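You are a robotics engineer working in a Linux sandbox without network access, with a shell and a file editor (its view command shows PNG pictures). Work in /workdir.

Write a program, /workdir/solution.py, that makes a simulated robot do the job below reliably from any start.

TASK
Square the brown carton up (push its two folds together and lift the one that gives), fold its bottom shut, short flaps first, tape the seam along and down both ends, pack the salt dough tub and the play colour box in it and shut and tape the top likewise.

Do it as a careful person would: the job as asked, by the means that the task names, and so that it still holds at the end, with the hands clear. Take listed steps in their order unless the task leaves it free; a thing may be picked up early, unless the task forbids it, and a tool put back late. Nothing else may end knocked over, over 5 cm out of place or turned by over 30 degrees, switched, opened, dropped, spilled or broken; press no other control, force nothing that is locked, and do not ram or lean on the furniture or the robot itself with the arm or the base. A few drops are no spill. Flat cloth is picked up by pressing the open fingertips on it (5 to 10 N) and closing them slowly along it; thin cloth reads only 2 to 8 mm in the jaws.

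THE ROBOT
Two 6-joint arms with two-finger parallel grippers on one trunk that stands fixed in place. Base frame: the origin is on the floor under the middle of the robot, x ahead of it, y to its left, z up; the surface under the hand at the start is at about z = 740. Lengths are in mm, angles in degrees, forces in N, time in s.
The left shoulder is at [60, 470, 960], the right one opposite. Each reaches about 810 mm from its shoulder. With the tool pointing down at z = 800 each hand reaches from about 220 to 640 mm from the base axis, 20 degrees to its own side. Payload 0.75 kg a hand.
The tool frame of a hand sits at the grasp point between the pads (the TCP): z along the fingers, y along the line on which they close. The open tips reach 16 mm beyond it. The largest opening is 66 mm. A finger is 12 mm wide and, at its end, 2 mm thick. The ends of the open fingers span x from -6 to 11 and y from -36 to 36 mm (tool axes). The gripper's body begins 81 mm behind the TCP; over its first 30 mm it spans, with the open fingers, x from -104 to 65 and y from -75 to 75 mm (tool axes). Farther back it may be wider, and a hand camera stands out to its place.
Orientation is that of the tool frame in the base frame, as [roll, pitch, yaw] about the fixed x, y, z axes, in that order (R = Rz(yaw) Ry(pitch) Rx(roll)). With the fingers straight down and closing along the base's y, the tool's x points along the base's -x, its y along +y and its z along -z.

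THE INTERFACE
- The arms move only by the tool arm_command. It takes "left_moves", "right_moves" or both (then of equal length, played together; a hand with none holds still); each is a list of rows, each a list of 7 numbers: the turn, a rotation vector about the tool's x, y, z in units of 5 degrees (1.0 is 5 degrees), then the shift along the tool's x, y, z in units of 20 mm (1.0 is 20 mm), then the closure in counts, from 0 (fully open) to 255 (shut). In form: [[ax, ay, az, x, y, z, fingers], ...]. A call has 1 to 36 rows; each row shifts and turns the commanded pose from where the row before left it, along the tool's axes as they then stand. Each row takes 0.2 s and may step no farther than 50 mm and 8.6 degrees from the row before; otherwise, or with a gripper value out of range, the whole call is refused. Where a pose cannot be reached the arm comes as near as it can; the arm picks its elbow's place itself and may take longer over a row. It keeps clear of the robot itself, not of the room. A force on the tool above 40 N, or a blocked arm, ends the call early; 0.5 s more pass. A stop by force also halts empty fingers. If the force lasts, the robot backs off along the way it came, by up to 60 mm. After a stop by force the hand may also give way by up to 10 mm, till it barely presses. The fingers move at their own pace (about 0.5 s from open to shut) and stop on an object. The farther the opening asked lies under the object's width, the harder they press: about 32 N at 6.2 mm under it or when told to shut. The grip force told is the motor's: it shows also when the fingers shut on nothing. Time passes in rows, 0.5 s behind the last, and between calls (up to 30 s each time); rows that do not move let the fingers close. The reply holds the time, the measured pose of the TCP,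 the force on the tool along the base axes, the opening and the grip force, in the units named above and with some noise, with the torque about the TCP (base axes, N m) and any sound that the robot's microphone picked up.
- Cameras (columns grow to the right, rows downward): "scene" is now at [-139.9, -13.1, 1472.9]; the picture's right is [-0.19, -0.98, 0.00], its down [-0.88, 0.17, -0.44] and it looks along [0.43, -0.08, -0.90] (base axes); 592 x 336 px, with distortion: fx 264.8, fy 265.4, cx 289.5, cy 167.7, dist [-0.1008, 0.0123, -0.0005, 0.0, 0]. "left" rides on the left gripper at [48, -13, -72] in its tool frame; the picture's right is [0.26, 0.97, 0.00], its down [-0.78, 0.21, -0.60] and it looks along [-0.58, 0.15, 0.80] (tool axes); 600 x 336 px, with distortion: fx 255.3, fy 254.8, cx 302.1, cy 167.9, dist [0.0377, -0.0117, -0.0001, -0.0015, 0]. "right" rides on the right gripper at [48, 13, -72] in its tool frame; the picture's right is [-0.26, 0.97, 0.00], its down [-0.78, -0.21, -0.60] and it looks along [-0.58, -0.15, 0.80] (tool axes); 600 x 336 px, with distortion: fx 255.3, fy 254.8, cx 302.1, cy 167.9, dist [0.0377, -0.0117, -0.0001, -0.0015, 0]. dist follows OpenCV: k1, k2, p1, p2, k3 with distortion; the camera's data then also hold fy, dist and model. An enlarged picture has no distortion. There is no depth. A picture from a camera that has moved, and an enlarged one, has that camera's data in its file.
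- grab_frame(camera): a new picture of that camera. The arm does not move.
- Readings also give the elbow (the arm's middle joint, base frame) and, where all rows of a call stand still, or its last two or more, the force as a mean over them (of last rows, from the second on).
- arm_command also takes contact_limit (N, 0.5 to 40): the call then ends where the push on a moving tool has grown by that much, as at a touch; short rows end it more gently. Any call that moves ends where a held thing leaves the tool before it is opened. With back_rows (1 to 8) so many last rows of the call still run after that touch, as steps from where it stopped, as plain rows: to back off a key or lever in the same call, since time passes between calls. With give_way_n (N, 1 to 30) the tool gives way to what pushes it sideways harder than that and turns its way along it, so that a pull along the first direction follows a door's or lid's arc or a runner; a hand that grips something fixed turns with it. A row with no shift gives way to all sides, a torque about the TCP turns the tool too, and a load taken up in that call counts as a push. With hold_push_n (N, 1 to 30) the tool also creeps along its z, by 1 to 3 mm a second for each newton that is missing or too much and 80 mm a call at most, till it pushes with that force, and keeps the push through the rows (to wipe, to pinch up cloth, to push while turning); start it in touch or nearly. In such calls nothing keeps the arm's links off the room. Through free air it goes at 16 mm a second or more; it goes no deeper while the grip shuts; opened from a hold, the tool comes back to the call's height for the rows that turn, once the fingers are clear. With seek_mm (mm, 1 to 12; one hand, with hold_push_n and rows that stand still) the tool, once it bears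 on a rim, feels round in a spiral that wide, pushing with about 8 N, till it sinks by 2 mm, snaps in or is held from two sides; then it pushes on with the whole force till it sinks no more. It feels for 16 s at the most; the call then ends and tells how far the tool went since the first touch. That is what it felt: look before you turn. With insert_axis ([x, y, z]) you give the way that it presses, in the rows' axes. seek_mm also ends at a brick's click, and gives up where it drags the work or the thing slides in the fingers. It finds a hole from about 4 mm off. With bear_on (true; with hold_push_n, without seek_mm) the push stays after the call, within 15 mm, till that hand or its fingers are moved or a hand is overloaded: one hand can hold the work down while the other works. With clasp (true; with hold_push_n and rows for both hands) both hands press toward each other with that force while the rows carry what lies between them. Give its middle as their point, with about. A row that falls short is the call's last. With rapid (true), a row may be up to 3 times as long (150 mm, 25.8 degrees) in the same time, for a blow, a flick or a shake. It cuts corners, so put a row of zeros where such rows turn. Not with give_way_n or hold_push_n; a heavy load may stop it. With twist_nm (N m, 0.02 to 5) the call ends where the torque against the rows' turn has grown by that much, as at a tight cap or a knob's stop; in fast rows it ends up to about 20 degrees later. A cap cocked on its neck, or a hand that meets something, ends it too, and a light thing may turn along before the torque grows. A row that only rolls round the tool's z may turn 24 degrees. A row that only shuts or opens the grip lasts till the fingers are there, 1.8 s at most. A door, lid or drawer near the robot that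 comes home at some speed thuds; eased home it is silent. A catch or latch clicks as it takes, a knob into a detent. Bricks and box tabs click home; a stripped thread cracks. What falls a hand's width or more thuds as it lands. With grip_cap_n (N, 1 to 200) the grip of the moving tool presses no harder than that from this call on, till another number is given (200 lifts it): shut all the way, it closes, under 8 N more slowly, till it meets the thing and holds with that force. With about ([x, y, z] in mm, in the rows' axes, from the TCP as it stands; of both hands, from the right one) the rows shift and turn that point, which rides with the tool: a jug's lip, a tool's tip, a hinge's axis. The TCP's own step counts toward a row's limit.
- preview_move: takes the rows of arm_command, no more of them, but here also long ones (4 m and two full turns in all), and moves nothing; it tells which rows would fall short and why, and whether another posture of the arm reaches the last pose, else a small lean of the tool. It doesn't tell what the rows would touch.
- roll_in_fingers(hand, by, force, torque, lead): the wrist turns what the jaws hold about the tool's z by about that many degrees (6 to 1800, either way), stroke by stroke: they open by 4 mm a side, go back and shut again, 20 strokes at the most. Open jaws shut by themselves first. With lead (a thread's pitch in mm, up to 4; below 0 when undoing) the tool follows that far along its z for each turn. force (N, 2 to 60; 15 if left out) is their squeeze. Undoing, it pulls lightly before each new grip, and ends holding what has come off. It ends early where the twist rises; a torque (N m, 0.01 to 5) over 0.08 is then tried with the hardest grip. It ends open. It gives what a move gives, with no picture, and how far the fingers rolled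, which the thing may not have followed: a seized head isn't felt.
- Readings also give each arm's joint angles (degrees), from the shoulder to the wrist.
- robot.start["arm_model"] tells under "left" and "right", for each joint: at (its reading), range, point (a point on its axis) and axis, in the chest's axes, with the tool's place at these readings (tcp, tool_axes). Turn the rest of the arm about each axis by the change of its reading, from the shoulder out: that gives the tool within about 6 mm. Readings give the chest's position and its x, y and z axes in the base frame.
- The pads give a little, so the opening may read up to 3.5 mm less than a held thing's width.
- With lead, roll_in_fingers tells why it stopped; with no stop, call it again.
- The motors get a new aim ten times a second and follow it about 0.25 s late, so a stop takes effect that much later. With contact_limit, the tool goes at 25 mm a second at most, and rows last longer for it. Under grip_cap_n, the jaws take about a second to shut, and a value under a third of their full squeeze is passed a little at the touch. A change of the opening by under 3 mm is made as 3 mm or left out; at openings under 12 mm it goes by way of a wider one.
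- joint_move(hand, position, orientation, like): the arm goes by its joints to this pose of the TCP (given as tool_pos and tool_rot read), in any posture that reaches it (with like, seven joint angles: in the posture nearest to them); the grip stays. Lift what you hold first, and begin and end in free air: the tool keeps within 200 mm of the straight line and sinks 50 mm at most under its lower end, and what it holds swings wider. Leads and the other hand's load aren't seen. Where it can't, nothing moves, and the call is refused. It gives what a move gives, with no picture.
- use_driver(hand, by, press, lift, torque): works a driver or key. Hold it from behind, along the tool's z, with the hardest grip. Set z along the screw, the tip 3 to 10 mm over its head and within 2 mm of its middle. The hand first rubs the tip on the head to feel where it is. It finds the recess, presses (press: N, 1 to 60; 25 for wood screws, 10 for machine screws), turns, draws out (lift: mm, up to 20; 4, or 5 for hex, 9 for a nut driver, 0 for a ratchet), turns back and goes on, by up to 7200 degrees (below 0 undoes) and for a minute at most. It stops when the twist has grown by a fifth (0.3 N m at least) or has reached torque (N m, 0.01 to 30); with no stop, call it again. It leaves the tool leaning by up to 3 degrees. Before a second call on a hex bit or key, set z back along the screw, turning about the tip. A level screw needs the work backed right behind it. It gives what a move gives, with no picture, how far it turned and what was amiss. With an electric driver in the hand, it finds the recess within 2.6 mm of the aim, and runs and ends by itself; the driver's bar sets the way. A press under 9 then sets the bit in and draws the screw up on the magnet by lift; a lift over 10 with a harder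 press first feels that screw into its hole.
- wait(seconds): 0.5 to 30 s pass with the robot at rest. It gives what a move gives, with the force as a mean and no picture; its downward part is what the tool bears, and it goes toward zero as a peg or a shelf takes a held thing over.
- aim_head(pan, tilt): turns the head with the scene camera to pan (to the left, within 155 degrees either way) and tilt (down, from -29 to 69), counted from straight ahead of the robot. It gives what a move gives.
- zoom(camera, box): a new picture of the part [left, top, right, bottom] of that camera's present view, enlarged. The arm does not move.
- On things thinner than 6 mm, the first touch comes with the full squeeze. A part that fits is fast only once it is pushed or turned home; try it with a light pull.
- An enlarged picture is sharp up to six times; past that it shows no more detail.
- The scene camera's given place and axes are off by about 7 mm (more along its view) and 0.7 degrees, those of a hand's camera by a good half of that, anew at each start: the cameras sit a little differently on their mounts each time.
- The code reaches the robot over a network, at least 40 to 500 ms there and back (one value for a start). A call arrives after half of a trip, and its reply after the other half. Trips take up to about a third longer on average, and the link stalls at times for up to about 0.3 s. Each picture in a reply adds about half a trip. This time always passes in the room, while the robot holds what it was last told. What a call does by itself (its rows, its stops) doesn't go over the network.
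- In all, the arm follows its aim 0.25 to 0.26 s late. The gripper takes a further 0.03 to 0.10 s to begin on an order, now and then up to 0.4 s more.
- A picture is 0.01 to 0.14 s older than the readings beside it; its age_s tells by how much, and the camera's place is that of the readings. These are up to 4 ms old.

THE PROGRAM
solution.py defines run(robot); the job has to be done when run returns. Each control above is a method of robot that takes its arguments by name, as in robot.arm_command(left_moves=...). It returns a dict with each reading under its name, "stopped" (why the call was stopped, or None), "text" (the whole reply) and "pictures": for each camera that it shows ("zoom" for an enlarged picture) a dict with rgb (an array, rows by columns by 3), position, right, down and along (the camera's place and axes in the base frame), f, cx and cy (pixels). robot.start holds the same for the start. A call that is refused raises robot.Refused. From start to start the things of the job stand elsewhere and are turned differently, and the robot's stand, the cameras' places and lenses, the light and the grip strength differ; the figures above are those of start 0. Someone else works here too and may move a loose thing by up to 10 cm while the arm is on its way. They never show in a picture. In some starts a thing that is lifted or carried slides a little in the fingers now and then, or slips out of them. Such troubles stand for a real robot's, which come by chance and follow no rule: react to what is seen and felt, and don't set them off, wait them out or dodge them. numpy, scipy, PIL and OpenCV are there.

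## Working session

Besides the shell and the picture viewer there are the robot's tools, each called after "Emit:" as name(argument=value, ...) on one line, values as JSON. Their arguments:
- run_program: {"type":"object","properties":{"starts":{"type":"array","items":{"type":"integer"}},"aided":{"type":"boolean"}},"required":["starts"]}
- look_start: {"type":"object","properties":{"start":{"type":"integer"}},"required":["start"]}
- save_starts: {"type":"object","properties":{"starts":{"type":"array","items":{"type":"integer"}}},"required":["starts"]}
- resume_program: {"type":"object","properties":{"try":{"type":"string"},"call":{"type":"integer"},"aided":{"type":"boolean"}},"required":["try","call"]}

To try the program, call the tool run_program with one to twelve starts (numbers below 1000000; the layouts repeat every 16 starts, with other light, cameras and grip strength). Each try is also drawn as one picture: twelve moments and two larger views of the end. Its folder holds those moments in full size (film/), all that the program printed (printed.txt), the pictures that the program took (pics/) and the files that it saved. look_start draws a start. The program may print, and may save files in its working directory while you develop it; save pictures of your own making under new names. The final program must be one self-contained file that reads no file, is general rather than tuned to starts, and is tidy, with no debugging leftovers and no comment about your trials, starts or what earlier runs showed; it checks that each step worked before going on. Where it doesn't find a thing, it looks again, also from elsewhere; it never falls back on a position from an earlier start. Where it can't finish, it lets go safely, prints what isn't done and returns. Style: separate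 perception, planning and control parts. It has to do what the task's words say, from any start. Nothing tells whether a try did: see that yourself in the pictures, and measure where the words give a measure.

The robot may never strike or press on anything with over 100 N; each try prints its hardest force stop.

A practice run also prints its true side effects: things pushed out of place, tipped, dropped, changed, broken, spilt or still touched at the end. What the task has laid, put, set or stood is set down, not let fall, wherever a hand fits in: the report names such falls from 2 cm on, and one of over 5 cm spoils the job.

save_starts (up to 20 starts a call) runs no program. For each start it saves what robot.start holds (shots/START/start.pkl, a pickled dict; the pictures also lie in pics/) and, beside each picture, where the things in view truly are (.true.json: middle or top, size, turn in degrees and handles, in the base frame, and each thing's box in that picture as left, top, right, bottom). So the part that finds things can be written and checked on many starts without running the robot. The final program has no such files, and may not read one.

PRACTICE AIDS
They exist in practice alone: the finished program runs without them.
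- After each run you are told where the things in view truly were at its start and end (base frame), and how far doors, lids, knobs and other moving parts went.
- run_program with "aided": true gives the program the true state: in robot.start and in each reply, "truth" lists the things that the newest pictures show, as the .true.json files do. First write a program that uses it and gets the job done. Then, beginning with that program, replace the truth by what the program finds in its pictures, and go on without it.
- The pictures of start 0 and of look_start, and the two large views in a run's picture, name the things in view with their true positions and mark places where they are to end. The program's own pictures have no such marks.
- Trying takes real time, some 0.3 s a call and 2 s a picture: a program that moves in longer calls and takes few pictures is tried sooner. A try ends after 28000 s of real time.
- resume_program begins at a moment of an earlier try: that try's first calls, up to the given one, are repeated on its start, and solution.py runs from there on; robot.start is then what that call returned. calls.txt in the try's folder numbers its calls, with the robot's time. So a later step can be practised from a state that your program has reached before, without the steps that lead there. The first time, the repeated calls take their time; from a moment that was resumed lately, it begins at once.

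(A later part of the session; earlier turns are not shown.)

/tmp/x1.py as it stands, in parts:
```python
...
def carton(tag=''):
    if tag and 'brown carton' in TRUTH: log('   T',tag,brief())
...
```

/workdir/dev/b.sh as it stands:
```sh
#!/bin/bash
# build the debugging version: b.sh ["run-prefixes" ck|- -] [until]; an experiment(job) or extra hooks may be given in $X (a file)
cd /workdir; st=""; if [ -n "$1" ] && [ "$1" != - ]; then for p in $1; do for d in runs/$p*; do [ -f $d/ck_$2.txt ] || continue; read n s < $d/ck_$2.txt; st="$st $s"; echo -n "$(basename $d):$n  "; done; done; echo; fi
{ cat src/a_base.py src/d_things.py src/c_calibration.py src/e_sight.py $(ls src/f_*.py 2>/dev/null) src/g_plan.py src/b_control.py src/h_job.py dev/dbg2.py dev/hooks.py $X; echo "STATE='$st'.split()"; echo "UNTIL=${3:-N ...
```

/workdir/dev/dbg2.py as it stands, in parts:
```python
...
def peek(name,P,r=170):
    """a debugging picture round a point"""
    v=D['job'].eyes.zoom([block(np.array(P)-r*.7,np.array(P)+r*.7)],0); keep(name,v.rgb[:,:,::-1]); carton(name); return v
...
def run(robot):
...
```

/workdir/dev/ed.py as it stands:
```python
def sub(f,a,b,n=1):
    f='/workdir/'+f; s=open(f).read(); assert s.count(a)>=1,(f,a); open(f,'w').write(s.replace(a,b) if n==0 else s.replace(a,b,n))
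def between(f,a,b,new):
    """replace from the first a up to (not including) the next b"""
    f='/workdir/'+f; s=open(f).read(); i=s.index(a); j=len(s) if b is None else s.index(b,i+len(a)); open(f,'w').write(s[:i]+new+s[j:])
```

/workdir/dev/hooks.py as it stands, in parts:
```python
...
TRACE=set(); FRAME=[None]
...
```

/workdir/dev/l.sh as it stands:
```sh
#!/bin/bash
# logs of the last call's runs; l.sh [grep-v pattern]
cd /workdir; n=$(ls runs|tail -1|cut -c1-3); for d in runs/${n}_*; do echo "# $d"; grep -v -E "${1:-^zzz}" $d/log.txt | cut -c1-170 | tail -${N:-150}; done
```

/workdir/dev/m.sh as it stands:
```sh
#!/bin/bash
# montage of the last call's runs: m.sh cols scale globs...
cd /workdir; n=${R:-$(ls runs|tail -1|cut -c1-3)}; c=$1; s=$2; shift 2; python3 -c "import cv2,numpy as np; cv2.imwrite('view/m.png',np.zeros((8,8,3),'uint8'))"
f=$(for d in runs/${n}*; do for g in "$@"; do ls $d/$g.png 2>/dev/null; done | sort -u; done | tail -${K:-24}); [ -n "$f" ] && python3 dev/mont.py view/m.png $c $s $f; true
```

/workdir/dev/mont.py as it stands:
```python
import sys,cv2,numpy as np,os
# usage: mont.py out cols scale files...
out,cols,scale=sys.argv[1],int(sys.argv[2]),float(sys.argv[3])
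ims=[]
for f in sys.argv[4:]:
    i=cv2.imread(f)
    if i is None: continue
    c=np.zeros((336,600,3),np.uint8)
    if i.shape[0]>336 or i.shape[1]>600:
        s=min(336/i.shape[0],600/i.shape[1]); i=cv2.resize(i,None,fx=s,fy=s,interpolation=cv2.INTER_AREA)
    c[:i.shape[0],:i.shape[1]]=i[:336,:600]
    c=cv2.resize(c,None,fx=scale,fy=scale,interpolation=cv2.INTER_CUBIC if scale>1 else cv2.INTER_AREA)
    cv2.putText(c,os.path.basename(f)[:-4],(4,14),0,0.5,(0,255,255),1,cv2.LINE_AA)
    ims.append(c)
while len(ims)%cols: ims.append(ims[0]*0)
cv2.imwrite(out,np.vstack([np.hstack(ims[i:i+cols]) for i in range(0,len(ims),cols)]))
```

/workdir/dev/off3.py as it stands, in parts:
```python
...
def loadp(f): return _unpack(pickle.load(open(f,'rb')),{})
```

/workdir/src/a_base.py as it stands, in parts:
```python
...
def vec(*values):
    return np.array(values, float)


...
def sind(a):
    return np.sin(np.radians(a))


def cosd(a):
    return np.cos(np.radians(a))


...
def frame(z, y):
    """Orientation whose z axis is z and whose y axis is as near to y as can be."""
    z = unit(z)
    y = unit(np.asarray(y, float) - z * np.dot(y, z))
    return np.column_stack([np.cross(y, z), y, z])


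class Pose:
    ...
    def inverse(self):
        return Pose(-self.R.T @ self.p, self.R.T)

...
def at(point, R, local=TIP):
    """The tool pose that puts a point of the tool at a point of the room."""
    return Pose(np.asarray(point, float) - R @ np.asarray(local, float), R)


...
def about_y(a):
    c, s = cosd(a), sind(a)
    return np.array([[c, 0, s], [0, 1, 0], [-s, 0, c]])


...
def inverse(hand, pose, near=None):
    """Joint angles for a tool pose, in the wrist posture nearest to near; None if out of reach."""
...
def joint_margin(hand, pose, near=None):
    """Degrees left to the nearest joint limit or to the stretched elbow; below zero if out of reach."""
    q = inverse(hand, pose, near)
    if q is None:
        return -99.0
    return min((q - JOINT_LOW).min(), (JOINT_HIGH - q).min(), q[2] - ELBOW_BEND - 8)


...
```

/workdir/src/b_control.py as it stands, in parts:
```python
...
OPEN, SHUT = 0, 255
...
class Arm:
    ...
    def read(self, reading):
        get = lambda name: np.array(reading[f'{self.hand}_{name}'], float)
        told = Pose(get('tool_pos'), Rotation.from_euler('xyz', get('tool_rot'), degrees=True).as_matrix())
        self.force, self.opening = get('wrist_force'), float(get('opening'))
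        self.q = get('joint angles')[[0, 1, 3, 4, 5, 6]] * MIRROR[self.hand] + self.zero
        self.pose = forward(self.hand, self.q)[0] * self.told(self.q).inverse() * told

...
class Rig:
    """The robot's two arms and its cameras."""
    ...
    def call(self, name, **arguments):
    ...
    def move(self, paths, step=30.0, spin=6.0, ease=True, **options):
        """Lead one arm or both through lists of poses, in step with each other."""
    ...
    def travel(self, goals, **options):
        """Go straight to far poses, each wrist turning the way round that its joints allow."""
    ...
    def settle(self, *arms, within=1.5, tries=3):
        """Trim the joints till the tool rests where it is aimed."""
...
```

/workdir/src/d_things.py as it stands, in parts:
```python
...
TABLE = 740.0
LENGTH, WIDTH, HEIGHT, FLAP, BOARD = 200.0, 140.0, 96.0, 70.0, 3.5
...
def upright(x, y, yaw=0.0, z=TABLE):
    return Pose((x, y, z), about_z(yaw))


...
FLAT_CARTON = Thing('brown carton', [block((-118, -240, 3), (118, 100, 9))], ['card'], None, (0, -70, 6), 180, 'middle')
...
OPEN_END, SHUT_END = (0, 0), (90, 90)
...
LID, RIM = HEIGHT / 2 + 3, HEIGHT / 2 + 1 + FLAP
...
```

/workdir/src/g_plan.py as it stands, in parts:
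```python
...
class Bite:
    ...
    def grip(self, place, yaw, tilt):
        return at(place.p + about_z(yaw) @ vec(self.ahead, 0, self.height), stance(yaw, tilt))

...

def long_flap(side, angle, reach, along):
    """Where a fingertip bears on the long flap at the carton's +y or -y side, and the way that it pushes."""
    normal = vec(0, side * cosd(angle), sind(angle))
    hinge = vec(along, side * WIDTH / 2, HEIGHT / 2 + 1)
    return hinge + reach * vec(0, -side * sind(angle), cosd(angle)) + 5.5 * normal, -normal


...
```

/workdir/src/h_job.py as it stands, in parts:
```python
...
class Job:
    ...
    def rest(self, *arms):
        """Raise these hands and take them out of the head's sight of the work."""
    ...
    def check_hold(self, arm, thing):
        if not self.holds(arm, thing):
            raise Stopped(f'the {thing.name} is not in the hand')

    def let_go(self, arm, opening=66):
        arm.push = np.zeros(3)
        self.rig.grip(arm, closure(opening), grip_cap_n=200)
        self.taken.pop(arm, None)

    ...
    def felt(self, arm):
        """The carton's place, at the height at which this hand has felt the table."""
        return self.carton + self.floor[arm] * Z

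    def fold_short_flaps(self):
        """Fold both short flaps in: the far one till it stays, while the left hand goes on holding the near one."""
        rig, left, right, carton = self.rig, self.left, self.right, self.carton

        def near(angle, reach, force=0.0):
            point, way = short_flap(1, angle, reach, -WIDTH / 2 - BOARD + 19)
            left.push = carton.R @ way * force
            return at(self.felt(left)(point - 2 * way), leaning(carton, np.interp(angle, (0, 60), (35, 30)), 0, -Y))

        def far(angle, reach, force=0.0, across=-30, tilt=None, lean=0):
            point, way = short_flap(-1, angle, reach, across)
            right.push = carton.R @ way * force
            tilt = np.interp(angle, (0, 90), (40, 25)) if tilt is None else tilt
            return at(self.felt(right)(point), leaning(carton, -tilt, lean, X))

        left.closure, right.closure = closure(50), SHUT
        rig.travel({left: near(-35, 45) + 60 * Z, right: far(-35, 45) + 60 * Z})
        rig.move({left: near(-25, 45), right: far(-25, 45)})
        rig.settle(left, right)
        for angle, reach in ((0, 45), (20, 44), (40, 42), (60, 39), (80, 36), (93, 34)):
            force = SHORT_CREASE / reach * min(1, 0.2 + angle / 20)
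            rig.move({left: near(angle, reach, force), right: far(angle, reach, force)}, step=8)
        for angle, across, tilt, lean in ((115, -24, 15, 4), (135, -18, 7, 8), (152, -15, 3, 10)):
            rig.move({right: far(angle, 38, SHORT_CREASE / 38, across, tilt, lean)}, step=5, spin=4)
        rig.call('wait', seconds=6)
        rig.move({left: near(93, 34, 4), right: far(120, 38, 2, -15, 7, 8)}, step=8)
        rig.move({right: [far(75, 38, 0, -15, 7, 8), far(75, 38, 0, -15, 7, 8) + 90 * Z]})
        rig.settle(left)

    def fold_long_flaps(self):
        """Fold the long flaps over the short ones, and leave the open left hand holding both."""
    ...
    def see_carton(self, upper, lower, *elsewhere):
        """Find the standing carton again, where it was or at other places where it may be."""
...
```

Emit:
resume_program(try="118_start3", call=168, aided=true)

```text
start 3: the program ran to its end; ended at 305 s after 37 calls; force stops 0; side effects: none; picture: runs/124_start3/film.png
truly, at the start (base frame, mm): salt dough tub middle [433.0, 96.0, 771.0], turned 100.0 degrees; brown carton inside top [425.0, -122.0, 813.0], turned -77.0 degrees; play colour box middle [479.0, 200.0, 765.0], turned 19.0 degrees; pivot pin middle [443.0, 695.0, 780.0], turned 90.0 degrees; pin block middle [443.0, 695.0, 762.0], turned -90.0 degrees; catch dish middle [328.0, 690.0, 751.0], turned 90.0 degrees; brown carton left bottom flap middle [381.0, -102.0, 748.0], turned to 0.0 degrees (shut 90.0, open 0.0); brown carton front bottom flap middle [384.0, -132.0, 742.0], turned to 0.0 degrees (shut 90.0, open 0.0); press lever middle [456.0, 775.0, 756.0], turned -86.0 degrees; brown carton back bottom flap middle [416.0, -268.0, 751.0], turned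 to 0.0 degrees (shut 90.0, open 0.0); press stand middle [485.0, 565.0, 837.0], turned -90.0 degrees; brown carton left wall middle [459.0, -83.0, 748.0], turned to 2.0 degrees (shut 90.0, open 0.0); brown carton back wall middle [498.0, -249.0, 751.0], turned to 178.0 degrees (shut 90.0, open 0.0); brown carton left top flap middle [537.0, -65.0, 748.0], turned to 0.0 degrees (shut 90.0, open 0.0); brown carton front top flap middle [547.0, -94.0, 742.0], turned to 0.0 degrees (shut 90.0, open 0.0); star die middle [338.0, 440.0, 747.0], turned 90.0 degrees
truly, at the end (base frame, mm): brown carton middle [321.0, -186.0, 859.0], turned -2.0 degrees; salt dough tub middle [350.0, 244.0, 771.0], turned 121.0 degrees; brown carton inside top [323.0, -114.0, 901.0], turned -2.0 degrees; play colour box middle [464.0, 230.0, 765.0], turned -44.0 degrees; brown carton back bottom flap middle [388.0, -59.0, 943.0], turned to -0.3 degrees (shut 90.0, open 0.0); brown carton back wall middle [388.0, -59.0, 859.0], turned to 116.7 degrees (shut 90.0, open 0.0); brown carton right bottom flap middle [455.0, -126.0, 939.0], turned to 1.3 degrees (shut 90.0, open 0.0); brown carton left bottom flap middle [253.0, -119.0, 939.0], turned to 1.2 degrees (shut 90.0, open 0.0); brown carton front bottom flap middle [321.0, -186.0, 943.0], turned to 0.4 degrees (shut 90.0, open 0.0); brown carton left wall middle [253.0, -119.0, 859.0], turned to 63.3 degrees (shut 90.0, open 0.0); brown carton back top flap middle [388.0, -59.0, 775.0], turned to -0.1 degrees (shut 90.0, open 0.0); brown carton right wall middle [456.0, -126.0, 859.0], turned to 63.3 degrees (shut 90.0, open 0.0); brown carton left top flap middle [253.0, -119.0, 779.0], turned to 0.0 degrees (shut 90.0, open 0.0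); brown carton right top flap middle [456.0, -126.0, 779.0], turned to -0.0 degrees (shut 90.0, open 0.0); brown carton front top flap middle [321.0, -186.0, 775.0], turned to 0.1 degrees (shut 90.0, open 0.0); noodle die middle [328.0, 350.0, 747.0], turned 90.0 degrees
truly, parts that move: brown carton left bottom flap turns from 90 (shut) to 0 (open) degrees: 0 at the start, 0 to 8.5 on the way, 1.2 at the end; brown carton front bottom flap turns from 90 (shut) to 0 (open) degrees: 0 at the start, -3.4 to 0.4 on the way, 0.4 at the end; brown carton back bottom flap turns from 90 (shut) to 0 (open) degrees: 0 at the start, -10.1 to 0.8 on the way, -0.3 at the end; brown carton left wall turns from 90 (shut) to 0 (open) degrees: 2 at the start, 2 to 135 on the way, 63.3 at the end; brown carton back wall turns from 90 (shut) to 0 (open) degrees: 178 at the start, 45 to 178 on the way, 116.7 at the end; brown carton left top flap turns from 90 (shut) to 0 (open) degrees: 0 at the start, 0 to 0 on the way, 0 at the end; brown carton front top flap turns from 90 (shut) to 0 (open) degrees: 0 at the start, -0.3 to 1.6 on the way, 0.1 at the end; brown carton back top flap turns from 90 (shut) to 0 (open) degrees: 0 at the start, -0.2 to 0.1 on the way, -0.1 at the end
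```

```bash
cd /workdir && N=70 dev/l.sh '^   ! '; K=12 dev/m.sh 4 0.55 '*_a' '01[78]*_f'
```

```text
# runs/124_start3
carton [ 340.6 -111.3  859. ] 137.4450964290886
   T a [ 345 -105  859  136] bw=96 lw=84 rw=84 t90
[ 345 -105  859  136] bw=96 lw=84 rw=84 t90
170 :1617 L[131 -54 136] e[0 1 0] F[7 -5 -2] R[-128 -30 138] e[2 0 1] F[6 15 -3] [345 -105 859 136] bw=96 lw=84 rw=84 t90
   T f [ 345 -105  859  136] bw=96 lw=84 rw=84 t90
172 :1618 L[126 -56 79] e[1 -1 -2] F[0 1 3] R[-124 -29 82] e[0 1 0] F[-1 -2 4] [345 -105 859 136] bw=96 lw=84 rw=84 t90
   T f [ 345 -105  859  136] bw=96 lw=84 rw=84 t90
174 :1619 L[125 -55 81] e[0 -1 0] F[7 -3 0] [345 -105 859 136] bw=96 lw=84 rw=84 t90
   T f [ 345 -105  859  136] bw=96 lw=84 rw=84 t90
176 :1622 L[105 -56 91] e[-2 -2 3] F[8 -5 0] R[-102 -30 89] e[3 0 1] F[-8 -14 -1] [338 -97 859 138] bw=96 lw=84 rw=84 t90
   T f [338 -97 859 138] bw=96 lw=84 rw=84 t90
178 :1622 L[89 -56 87] e[-2 -2 0] F[12 -4 2] R[-86 -30 87] e[4 0 1] F[-7 -7 0] [306 -99 859 152] bw=111 lbf=8 lw=69 rbf=11 rw=69 t90
   T f [295 -83 859 155] bw=119 lbf=8 lw=61 rbf=7 rw=61 t90
180 :1622 L[77 -55 77] e[-1 0 -2] F[11 -4 0] R[-67 -30 76] e[10 0 -2] F[-6 -13 0] [290 -60 859 165] bw=136 fbf=-3 lbf=7 lw=44 rbf=5 rw=44 t90
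   T f [290 -60 859 165] bw=136 fbf=-3 lbf=7 lw=44 rbf=5 rw=44 t90
182 :1622 L[70 -52 68] e[0 2 -1] F[11 -4 3] R[-64 -30 64] e[4 0 -2] F[-6 -12 0] [290 -55 859 168] bbf=-3 bw=142 fbf=-3 lbf=6 lw=38 rbf=3 rw=38 t90
   T f [290 -54 859 169] bw=143 lbf=4 lw=37 rbf=3 rw=37 t90
184 :1622 L[66 -57 50] e[0 -2 -5] F[0 0 5] R[-64 -29 48] e[2 1 -5] F[-5 -12 0] [289 -60 859 173] bw=143 lbf=3 lw=37 rbf=3 rw=37 t90
   T f [289 -60 859 173] bw=143 lbf=3 lw=37 rbf=3 rw=37 t90
186 :1622 L[69 -58 36] e[4 -4 -11] F[0 0 4] R[-68 -29 42] e[-2 1 -3] F[-3 -8 2] [291 -69 859 175] bw=139 lw=41 rw=41 t90
   T f [291 -69 859 175] bw=139 lw=41 rw=41 t90
188 :1624 R[-75 -23 28] e[-11 1 -2] F[-6 -12 0] [292 -72 859 175] bw=137 lw=43 rbf=4 rw=43 t90
   T f [292 -72 859 175] bw=137 lw=43 rbf=3 rw=43 t90
190 :1624 R[-89 -21 26] e[-19 -3 7] F[-5 -11 6] [290 -74 859 175] bw=136 lw=44 rw=44 t89
   T f [290 -74 859 175] bw=136 lw=44 rw=44 t89
192 :1624 R[-99 -21 30] e[-20 -6 19] F[-6 -8 12] [290 -77 859 175] bw=134 lw=46 rw=46 t88
   T f [290 -77 859 175] bw=134 lw=46 rw=46 t88
195 :1626 L[72 -58 32] e[6 -4 -15] F[1 0 0] R[-71 -17 37] e[-6 -2 10] F[0 10 -1] [280 -69 861 174] bw=141 lw=39 rbf=4 rw=39 t91
   T f [280 -69 861 174] bw=141 lw=39 rbf=4 rw=39 t91
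197 :1627 R[-62 -15 157] e[3 0 10] F[0 4 -4] [320 -101 859 176] bw=119 lw=61 rw=61 t90
   T f [ 320 -101  859  176] bw=119 lw=61 rw=61 t90
199 :1628 L[64 -51 57] e[-2 3 10] F[-1 0 -6] [323 -113 859 178] bw=118 lw=62 rw=62 t90
   T f [ 323 -113  859  178] bw=118 lw=62 rw=62 t90
201 :1628 L[64 -53 53] e[-2 1 6] F[0 1 2] [324 -114 859 178] bw=117 lw=63 rw=63 t90
   T f [ 324 -114  859  178] bw=117 lw=63 rw=63 t90
203 :1628 L[65 -55 46] e[-1 -1 -2] F[-1 0 4] [324 -114 859 178] bw=117 lw=63 rw=63 t90
   T f [ 324 -114  859  178] bw=117 lw=63 rw=63 t90
   T short [ 324 -114  859  178] bw=117 lw=63 rw=63 t90
DONE 305.1
```

View /workdir/view/m.png

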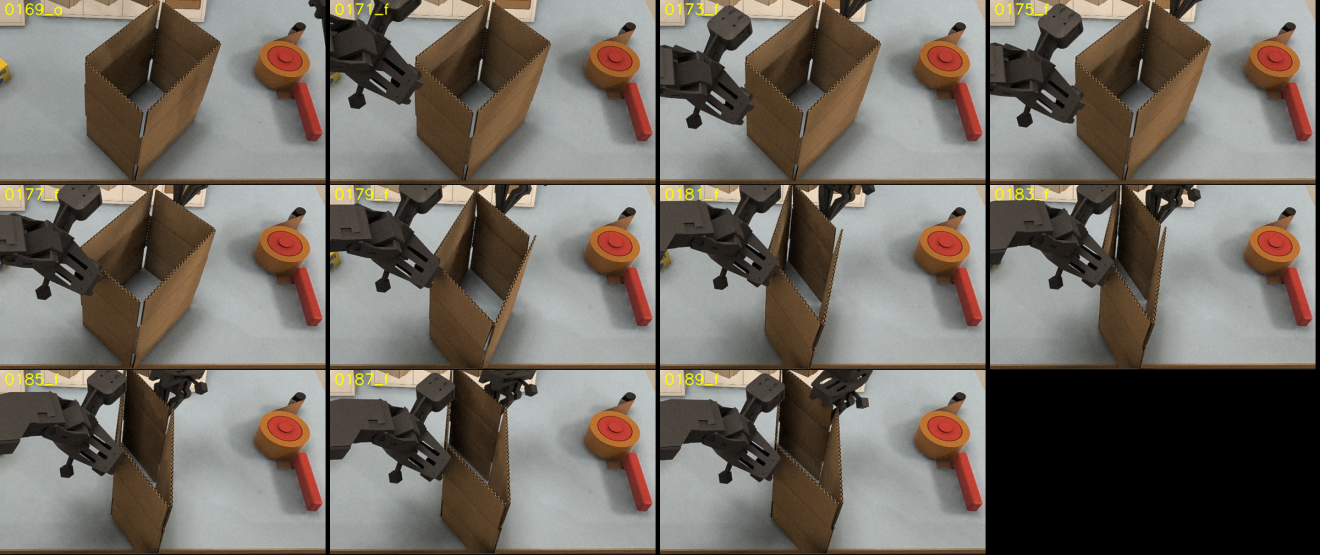

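```bash
cd /workdir
cat dev/off3.py; cat > /tmp/t.py <<'EOF'
exec(open('/workdir/dev/off3.py').read())
import glob
for d in sorted(glob.glob('runs/11[678]_*')):
    for f in sorted(glob.glob(d+'/0[012]*_tube.pkl')+glob.glob(d+'/0[012]*_carton.pkl'))[:7]:
        v,t,b,T,r=loadp(f)
        print(f[5:], None if r is None else np.round(r,1), T['brown carton left wall'].get('now'))
for W in (330,350,368):
  c=upright(W,-115,135,TABLE+RIM)
  for side in (-1,1):
    for s in (1,-1):
        out=[]
        for ang,r in ((0,100),(0,40),(22,40),(45,40),(28,110)):
            d=vec(-side*sind(ang),0,cosd(ang)); n=vec(side*cosd(ang),0,sind(ang))
            P=c*at(vec(side*100,0,45)+r*d+1.75*n,frame(-d,s*n))
            q=inverse('right',P); out.append((round(joint_margin('right',P)),None if q is None else int(q[5])))
        print(W,side,s,out, 'x along b',(c.R.T@P.R[:,0]).round()[1])
EOF
python3 /tmp/t.py
```

```text
import sys,glob,pickle
exec(open('/workdir/dev/offline.py').read().split('def load')[0]) if False else None
src=''.join(open('/workdir/src/'+f).read() for f in ('a_base.py','d_things.py','c_calibration.py','e_sight.py','g_plan.py','b_control.py','h_job.py'))
exec(src)
d=open('/workdir/dev/dbg2.py').read(); exec(d[d.index('def _unpack'):d.index('def checkpoint')]); exec(d[d.index('def draw'):d.index('def keep')])
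np.set_printoptions(precision=2,suppress=True,linewidth=200)
def loadp(f): return _unpack(pickle.load(open(f,'rb')),{})
116_start3/0117_tube.pkl [415.  -84.1   3.1  -6.8] 2.0
117_start1/0113_tube.pkl [370.1 -83.9   0.5  -8.3] 2.0
118_start0/0112_tube.pkl [406.2 -59.1   0.2  -5.3] 2.0
118_start0/0153_tube.pkl [406.1 -56.    1.2  92.1] 91.9
118_start0/0166_carton.pkl [ 350.  -113.6  137.1    6.5] 87.7
118_start0/0283_carton.pkl [ 343.7 -108.4  139.9    4.6] 88.2
118_start0/0287_carton.pkl [ 343.9 -107.9  139.4    5. ] 88.2
118_start1/0110_tube.pkl [366.5 -79.2   1.3  -7.7] 2.0
118_start1/0151_tube.pkl [367.4 -78.    1.3  92.7] 91.6
118_start1/0165_carton.pkl [ 320.8 -109.1  136.2    5.5] 87.3
118_start1/0281_carton.pkl [ 313.7 -101.9  138.     5.3] 87.7
118_start1/0285_carton.pkl [ 313.5 -102.   137.9    5.7] 87.7
118_start2/0126_tube.pkl [409.3  10.5  -0.8  -3.4] 2.0
118_start2/0156_tube.pkl [405.8  13.7  -3.6  -7.6] 2.0
118_start2/0197_tube.pkl [415.7  18.4   0.2  91.9] 91.5
118_start2/0209_carton.pkl [ 375.4 -110.9  135.1    4. ] 87.4
118_start3/0114_tube.pkl [407.  -70.8   0.7  -8.3] 2.0
118_start3/0153_tube.pkl [410.4 -77.    2.9  94.3] 91.7
118_start3/0167_carton.pkl [ 340.6 -111.3  137.4   11.9] 84.4
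118_start3/0220_carton.pkl [ 318.5 -146.6  183.9   10. ] 76.0
118_start3/0275_carton.pkl [ 295.9 -154.9 -148.5    9.4] 54.1
330 -1 1 [(0, 174), (0, 174), (7, -167), (23, -151), (10, -164)] x along b -1.0
330 -1 -1 [(38, -5), (49, -5), (48, 12), (40, 28), (35, 15)] x along b 1.0
330 1 1 [(35, 20), (46, 20), (50, 1), (47, -20), (43, -2)] x along b 1.0
330 1 -1 [(15, -159), (15, -159), (-3, -178), (15, 159), (-3, 177)] x along b -1.0
350 -1 1 [(2, 173), (2, 173), (5, -169), (21, -154), (8, -167)] x along b -1.0
350 -1 -1 [(36, -6), (47, -6), (47, 10), (41, 25), (34, 12)] x along b 1.0
350 1 1 [(34, 17), (45, 17), (48, 0), (45, -19), (41, -3)] x along b 1.0
350 1 -1 [(13, -162), (13, -162), (-4, -179), (15, 160), (-2, 176)] x along b -1.0
368 -1 1 [(3, 171), (3, 171), (3, -171), (19, -156), (6, -169)] x along b -1.0
368 -1 -1 [(34, -8), (45, -8), (46, 8), (40, 23), (34, 10)] x along b 1.0
368 1 1 [(32, 16), (43, 16), (46, 0), (42, -19), (39, -3)] x along b 1.0
368 1 -1 [(11, -163), (11, -163), (-4, 179), (15, 160), (-1, 176)] x along b -1.0
```

```bash
cd /workdir && python3 - <<'EOF'
import sys; sys.path.insert(0,'dev')
from ed import *
sub('src/g_plan.py','''def long_flap(side,''','''def short_flap_pinch(carton, side, angle, reach):
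    """The right hand astride the short flap at the carton's +x or -x end, its fingertips that far from the crease."""
    R = about_y(-side * angle) @ frame(-Z, X)
    return carton * at(vec(side * (LENGTH + BOARD) / 2, 0, HEIGHT / 2 - 3) - reach * R[:, 2], R)


def long_flap(side,''')
sub('src/h_job.py','''    def fold_short_flaps(self):
''','''    def crease_short_flaps(self):
        """Pinch each short flap of the open tube and bend it half way in, where it keeps the tube from shearing."""
        rig, arm = self.rig, self.right
        for side in (-1, 1):
            pinch = lambda angle, reach=40: short_flap_pinch(self.felt(arm), side, angle, reach)
            arm.closure = OPEN
            rig.travel({arm: pinch(0, 105)})
            rig.move({arm: pinch(0)}, step=12)
            rig.settle(arm)
            self.taken[arm] = FLAT_CARTON, arm.aim
            rig.grip(arm, SHUT)
            self.check_hold(arm, FLAT_CARTON)
            arm.push = -8 * Z
            rig.move({arm: [pinch(angle) for angle in (0, 15, 30, 45)]}, step=8, spin=4)
            rig.call('wait', seconds=5)
            rig.move({arm: pinch(27)}, step=8, spin=4)
            arm.push = np.zeros(3)
            rig.move({arm: pinch(27)})
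            self.let_go(arm, 40)
            rig.move({arm: [pinch(27, 90), pinch(27, 90) + 30 * Z]})
        self.rest(arm)

    def fold_short_flaps(self):
''')
EOF
cp dev/x_full.py /tmp/x1.py && cat >> /tmp/x1.py <<'EOF'
def experiment(job):
    TRACE.update(['fold_short_flaps','crease_short_flaps']); FRAME[0]=job.carton
    p=Rig.play
    def pp(self,m,**k):
        r=p(self,m,**k)
        if D.get('pk',1): peek('f',job.carton.p)
        return r
    Rig.play=pp
    job.crease_short_flaps()
    job.see_carton((27,0),OPEN_END); FRAME[0]=job.carton
    job.fold_short_flaps()
    D['pk']=0
    job.fold_long_flaps(); peek('g',job.carton.p)
EOF
X=/tmp/x1.py dev/b.sh "118_start3" 6
```

```text
118_start3:168  
```

Emit:
resume_program(try="118_start3", call=168, aided=true)

```text
start 3: the program ran to its end; ended at 398 s after 104 calls; force stops 0; side effects: parcel back bottom is still touched; parcel front bottom is still touched; picture: runs/125_start3/film.png
truly, at the start (base frame, mm): salt dough tub middle [433.0, 96.0, 771.0], turned 100.0 degrees; brown carton inside top [425.0, -122.0, 813.0], turned -77.0 degrees; play colour box middle [479.0, 200.0, 765.0], turned 19.0 degrees; pivot pin middle [443.0, 695.0, 780.0], turned 90.0 degrees; pin block middle [443.0, 695.0, 762.0], turned -90.0 degrees; catch dish middle [328.0, 690.0, 751.0], turned 90.0 degrees; brown carton left bottom flap middle [381.0, -102.0, 748.0], turned to 0.0 degrees (shut 90.0, open 0.0); brown carton front bottom flap middle [384.0, -132.0, 742.0], turned to 0.0 degrees (shut 90.0, open 0.0); press lever middle [456.0, 775.0, 756.0], turned -86.0 degrees; brown carton back bottom flap middle [416.0, -268.0, 751.0], turned to 0.0 degrees (shut 90.0, open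 0.0); press stand middle [485.0, 565.0, 837.0], turned -90.0 degrees; brown carton left wall middle [459.0, -83.0, 748.0], turned to 2.0 degrees (shut 90.0, open 0.0); brown carton back wall middle [498.0, -249.0, 751.0], turned to 178.0 degrees (shut 90.0, open 0.0); brown carton left top flap middle [537.0, -65.0, 748.0], turned to 0.0 degrees (shut 90.0, open 0.0); brown carton front top flap middle [547.0, -94.0, 742.0], turned to 0.0 degrees (shut 90.0, open 0.0); star die middle [338.0, 440.0, 747.0], turned 90.0 degrees
truly, at the end (base frame, mm): brown carton middle [295.0, -161.0, 859.0], turned -32.0 degrees; salt dough tub middle [350.0, 244.0, 771.0], turned 121.0 degrees; brown carton inside top [333.0, -100.0, 901.0], turned -32.0 degrees; play colour box middle [464.0, 230.0, 765.0], turned -44.0 degrees; brown carton left bottom flap middle [279.0, -68.0, 903.0], turned to 90.0 degrees (shut 90.0, open 0.0); brown carton left wall middle [250.0, -48.0, 859.0], turned to 87.4 degrees (shut 90.0, open 0.0); brown carton front bottom flap middle [314.0, -131.0, 907.0], turned to 90.3 degrees (shut 90.0, open 0.0); brown carton back bottom flap middle [358.0, -73.0, 907.0], turned to 89.8 degrees (shut 90.0, open 0.0); brown carton back wall middle [376.0, -43.0, 859.0], turned to 92.6 degrees (shut 90.0, open 0.0); brown carton right bottom flap middle [393.0, -136.0, 902.0], turned to 91.1 degrees (shut 90.0, open 0.0); brown carton left top flap middle [250.0, -48.0, 779.0], turned to 0.0 degrees (shut 90.0, open 0.0); brown carton front top flap middle [296.0, -160.0, 775.0], turned to 2.1 degrees (shut 90.0, open 0.0); brown carton back top flap middle [376.0, -43.0, 775.0], turned to 1.0 degrees (shut 90.0, open 0.0); brown carton right wall middle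 [422.0, -156.0, 859.0], turned to 87.4 degrees (shut 90.0, open 0.0); brown carton right top flap middle [422.0, -156.0, 779.0], turned to -0.0 degrees (shut 90.0, open 0.0); red tape gun middle [458.0, -443.0, 769.0], turned -3.0 degrees
truly, parts that move: brown carton left bottom flap turns from 90 (shut) to 0 (open) degrees: 0 at the start, 0 to 108.5 on the way, 90 at the end; brown carton front bottom flap turns from 90 (shut) to 0 (open) degrees: 0 at the start, -1.6 to 90.4 on the way, 90.3 at the end; brown carton back bottom flap turns from 90 (shut) to 0 (open) degrees: 0 at the start, -0.8 to 89.8 on the way, 89.8 at the end; brown carton left wall turns from 90 (shut) to 0 (open) degrees: 2 at the start, 2 to 90.6 on the way, 87.4 at the end; brown carton back wall turns from 90 (shut) to 0 (open) degrees: 178 at the start, 89.4 to 178 on the way, 92.6 at the end; brown carton left top flap turns from 90 (shut) to 0 (open) degrees: 0 at the start, 0 to 0 on the way, 0 at the end; brown carton front top flap turns from 90 (shut) to 0 (open) degrees: 0 at the start, 0 to 4.4 on the way, 2.1 at the end; brown carton right bottom flap turns from 90 (shut) to 0 (open) degrees: 0 at the start, 0 to 152.1 on the way, 91.1 at the end
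```

```bash
cd /workdir && N=80 dev/l.sh '^   ! |^   T f'; python3 - <<'EOF'
import glob,subprocess
d=sorted(glob.glob('/workdir/runs/*'))[-1]; f=sorted(glob.glob(d+'/0*_[fg].png'))
subprocess.run(['python3','/workdir/dev/mont.py','/workdir/view/m.png','4','0.55']+f[3:-1:3][:11]+f[-1:])
EOF
```

```text
# runs/125_start3
169 :1613 R[-101 0 148] e[1 0 0] F[2 11 -4] [345 -105 859 136] bw=96 lw=84 rw=84 t90
171 :1614 R[-100 0 83] e[1 0 0] F[-1 -1 3] [345 -105 859 136] bw=96 lw=84 rw=84 t90
174 :1620 R[-72 0 69] e[2 0 -2] F[0 -2 7] [336 -107 859 141] bw=93 lw=87 rbf=44 rw=87 t90
177 :1622 R[-82 0 76] e[2 0 -2] F[1 0 0] [336 -108 859 141] bw=93 lw=87 rbf=27 rw=87 t90
179 :1624 R[-81 -2 80] e[3 -2 2] F[0 -1 -5] [336 -107 860 142] bw=94 lw=86 rbf=26 rw=86 t90
182 :1626 R[-58 1 156] e[3 1 3] F[0 0 -6] [338 -107 859 142] bw=94 lw=86 rbf=24 rw=86 t90
184 :1613 R[105 0 150] e[3 0 2] F[-2 7 -2] [338 -107 859 142] bw=94 lw=86 rbf=24 rw=86 t90
186 :1614 R[105 0 83] e[3 0 1] F[1 -2 2] [338 -107 859 142] bw=94 lw=86 rbf=24 rw=86 t90
188 :1615 R[101 0 82] e[-1 0 -1] F[4 -12 1] [338 -107 859 142] bw=94 lw=86 rbf=24 rw=86 t90
191 :1620 R[70 1 71] e[-4 1 0] F[-1 2 9] [339 -109 859 142] bw=94 lbf=45 lw=86 rbf=24 rw=86 t90
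194 :1622 R[82 0 78] e[-1 0 0] F[-1 3 0] [339 -108 860 142] bw=94 lbf=28 lw=86 rbf=24 rw=86 t90
196 :1624 R[81 -1 79] e[-3 -1 1] F[-1 -2 -2] [340 -108 859 142] bw=94 lbf=26 lw=86 rbf=24 rw=86 t90
199 :1626 R[59 0 154] e[-2 0 1] F[-1 -1 -5] [340 -107 859 142] bw=94 lbf=24 lw=86 rbf=24 rw=86 t90
   205 fit carton [ 339.3 -112.6  144.6    8.1] ('true', array([ 340.2, -107.5,  859. ,  142. ]))
206 :1645 L[131 -54 137] e[0 1 1] F[6 -7 -2] R[-129 -29 136] e[1 1 -1] F[9 16 -4] [340 -107 859 142] bw=94 lbf=24 lw=86 rbf=24 rw=86 t90
208 :1646 L[125 -56 81] e[0 -1 0] F[0 1 3] R[-121 -31 81] e[3 -1 0] F[-10 -17 1] [340 -107 859 142] bw=94 lbf=24 lw=86 rbf=24 rw=86 t90
210 :1647 R[-124 -29 83] e[0 1 2] F[9 15 -3] [340 -107 859 142] bw=94 lbf=24 lw=86 rbf=24 rw=86 t90
212 :1647 L[124 -53 83] e[-1 1 2] F[6 -6 -1] R[-125 -29 82] e[-1 1 0] F[7 12 -2] [340 -107 859 142] bw=94 lbf=24 lw=86 rbf=24 rw=86 t90
214 :1647 L[126 -54 79] e[1 1 -1] F[0 1 2] [340 -107 859 142] bw=94 lbf=24 lw=86 rbf=24 rw=86 t90
216 :1650 L[106 -56 87] e[-1 -2 -1] F[8 -5 -1] R[-103 -31 86] e[2 -1 -1] F[-9 -17 0] [340 -107 859 142] bw=94 lbf=24 lw=86 rbf=24 rw=86 t90
218 :1650 L[88 -60 84] e[-3 -6 -2] F[7 -5 0] R[-77 -33 83] e[13 -3 -3] F[-9 -16 2] [329 -102 859 143] bw=94 lbf=26 lw=86 rbf=26 rw=86 t90
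220 :1650 L[77 -58 77] e[-1 -4 -2] F[9 -5 1] R[-69 -31 76] e[7 -1 -2] F[-8 -15 2] [328 -103 859 143] bw=94 lbf=42 lw=86 rbf=38 rw=86 t90
222 :1650 L[69 -57 68] e[-1 -3 0] F[9 -6 4] R[-63 -31 68] e[6 -1 1] F[-7 -11 6] [328 -103 859 143] bw=94 lbf=57 lw=86 rbf=52 rw=86 t90
224 :1650 L[63 -58 56] e[-3 -3 1] F[-1 0 10] R[-59 -32 57] e[6 -2 4] F[-4 -9 7] [329 -104 859 143] bw=93 lbf=77 lw=87 rbf=69 rw=87 t90
226 :1650 L[63 -58 42] e[-3 -3 -6] F[-3 2 6] R[-60 -32 47] e[6 -2 2] F[-1 -9 7] [330 -104 859 143] lbf=101 rbf=83 t90
228 :1652 R[-64 -27 31] e[0 -3 1] F[-1 -12 4] [330 -106 859 142] lbf=103 rbf=113 t90
230 :1652 R[-73 -21 19] e[-2 -3 1] F[0 -11 3] [330 -108 859 141] lbf=103 rbf=142 t90
232 :1652 R[-77 -20 17] e[2 -5 6] F[3 -10 6] [330 -108 859 141] lbf=104 rbf=152 t90
235 :1654 L[65 -58 38] e[0 -4 -9] F[3 -2 2] R[-64 -18 32] e[1 -3 5] F[3 10 0] [330 -109 859 141] lbf=108 rbf=113 t90
237 :1655 R[-64 -17 146] e[1 -2 -1] F[-1 0 -4] [327 -107 861 141] lbf=107 t90
239 :1656 L[68 -51 53] e[3 3 5] F[-1 0 -4] [320 -106 859 144] lbf=84 t90
241 :1656 L[66 -50 50] e[0 5 3] F[2 0 5] [321 -107 859 144] t90
243 :1656 L[65 -53 49] e[-1 2 2] F[6 -3 2] [325 -108 860 144] t90
   T short [ 326 -108  859  144]  t90
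   held z [67.7  2.4 54.4]
   T g [ 333 -100  859  148]  t90
DONE 397.6
```

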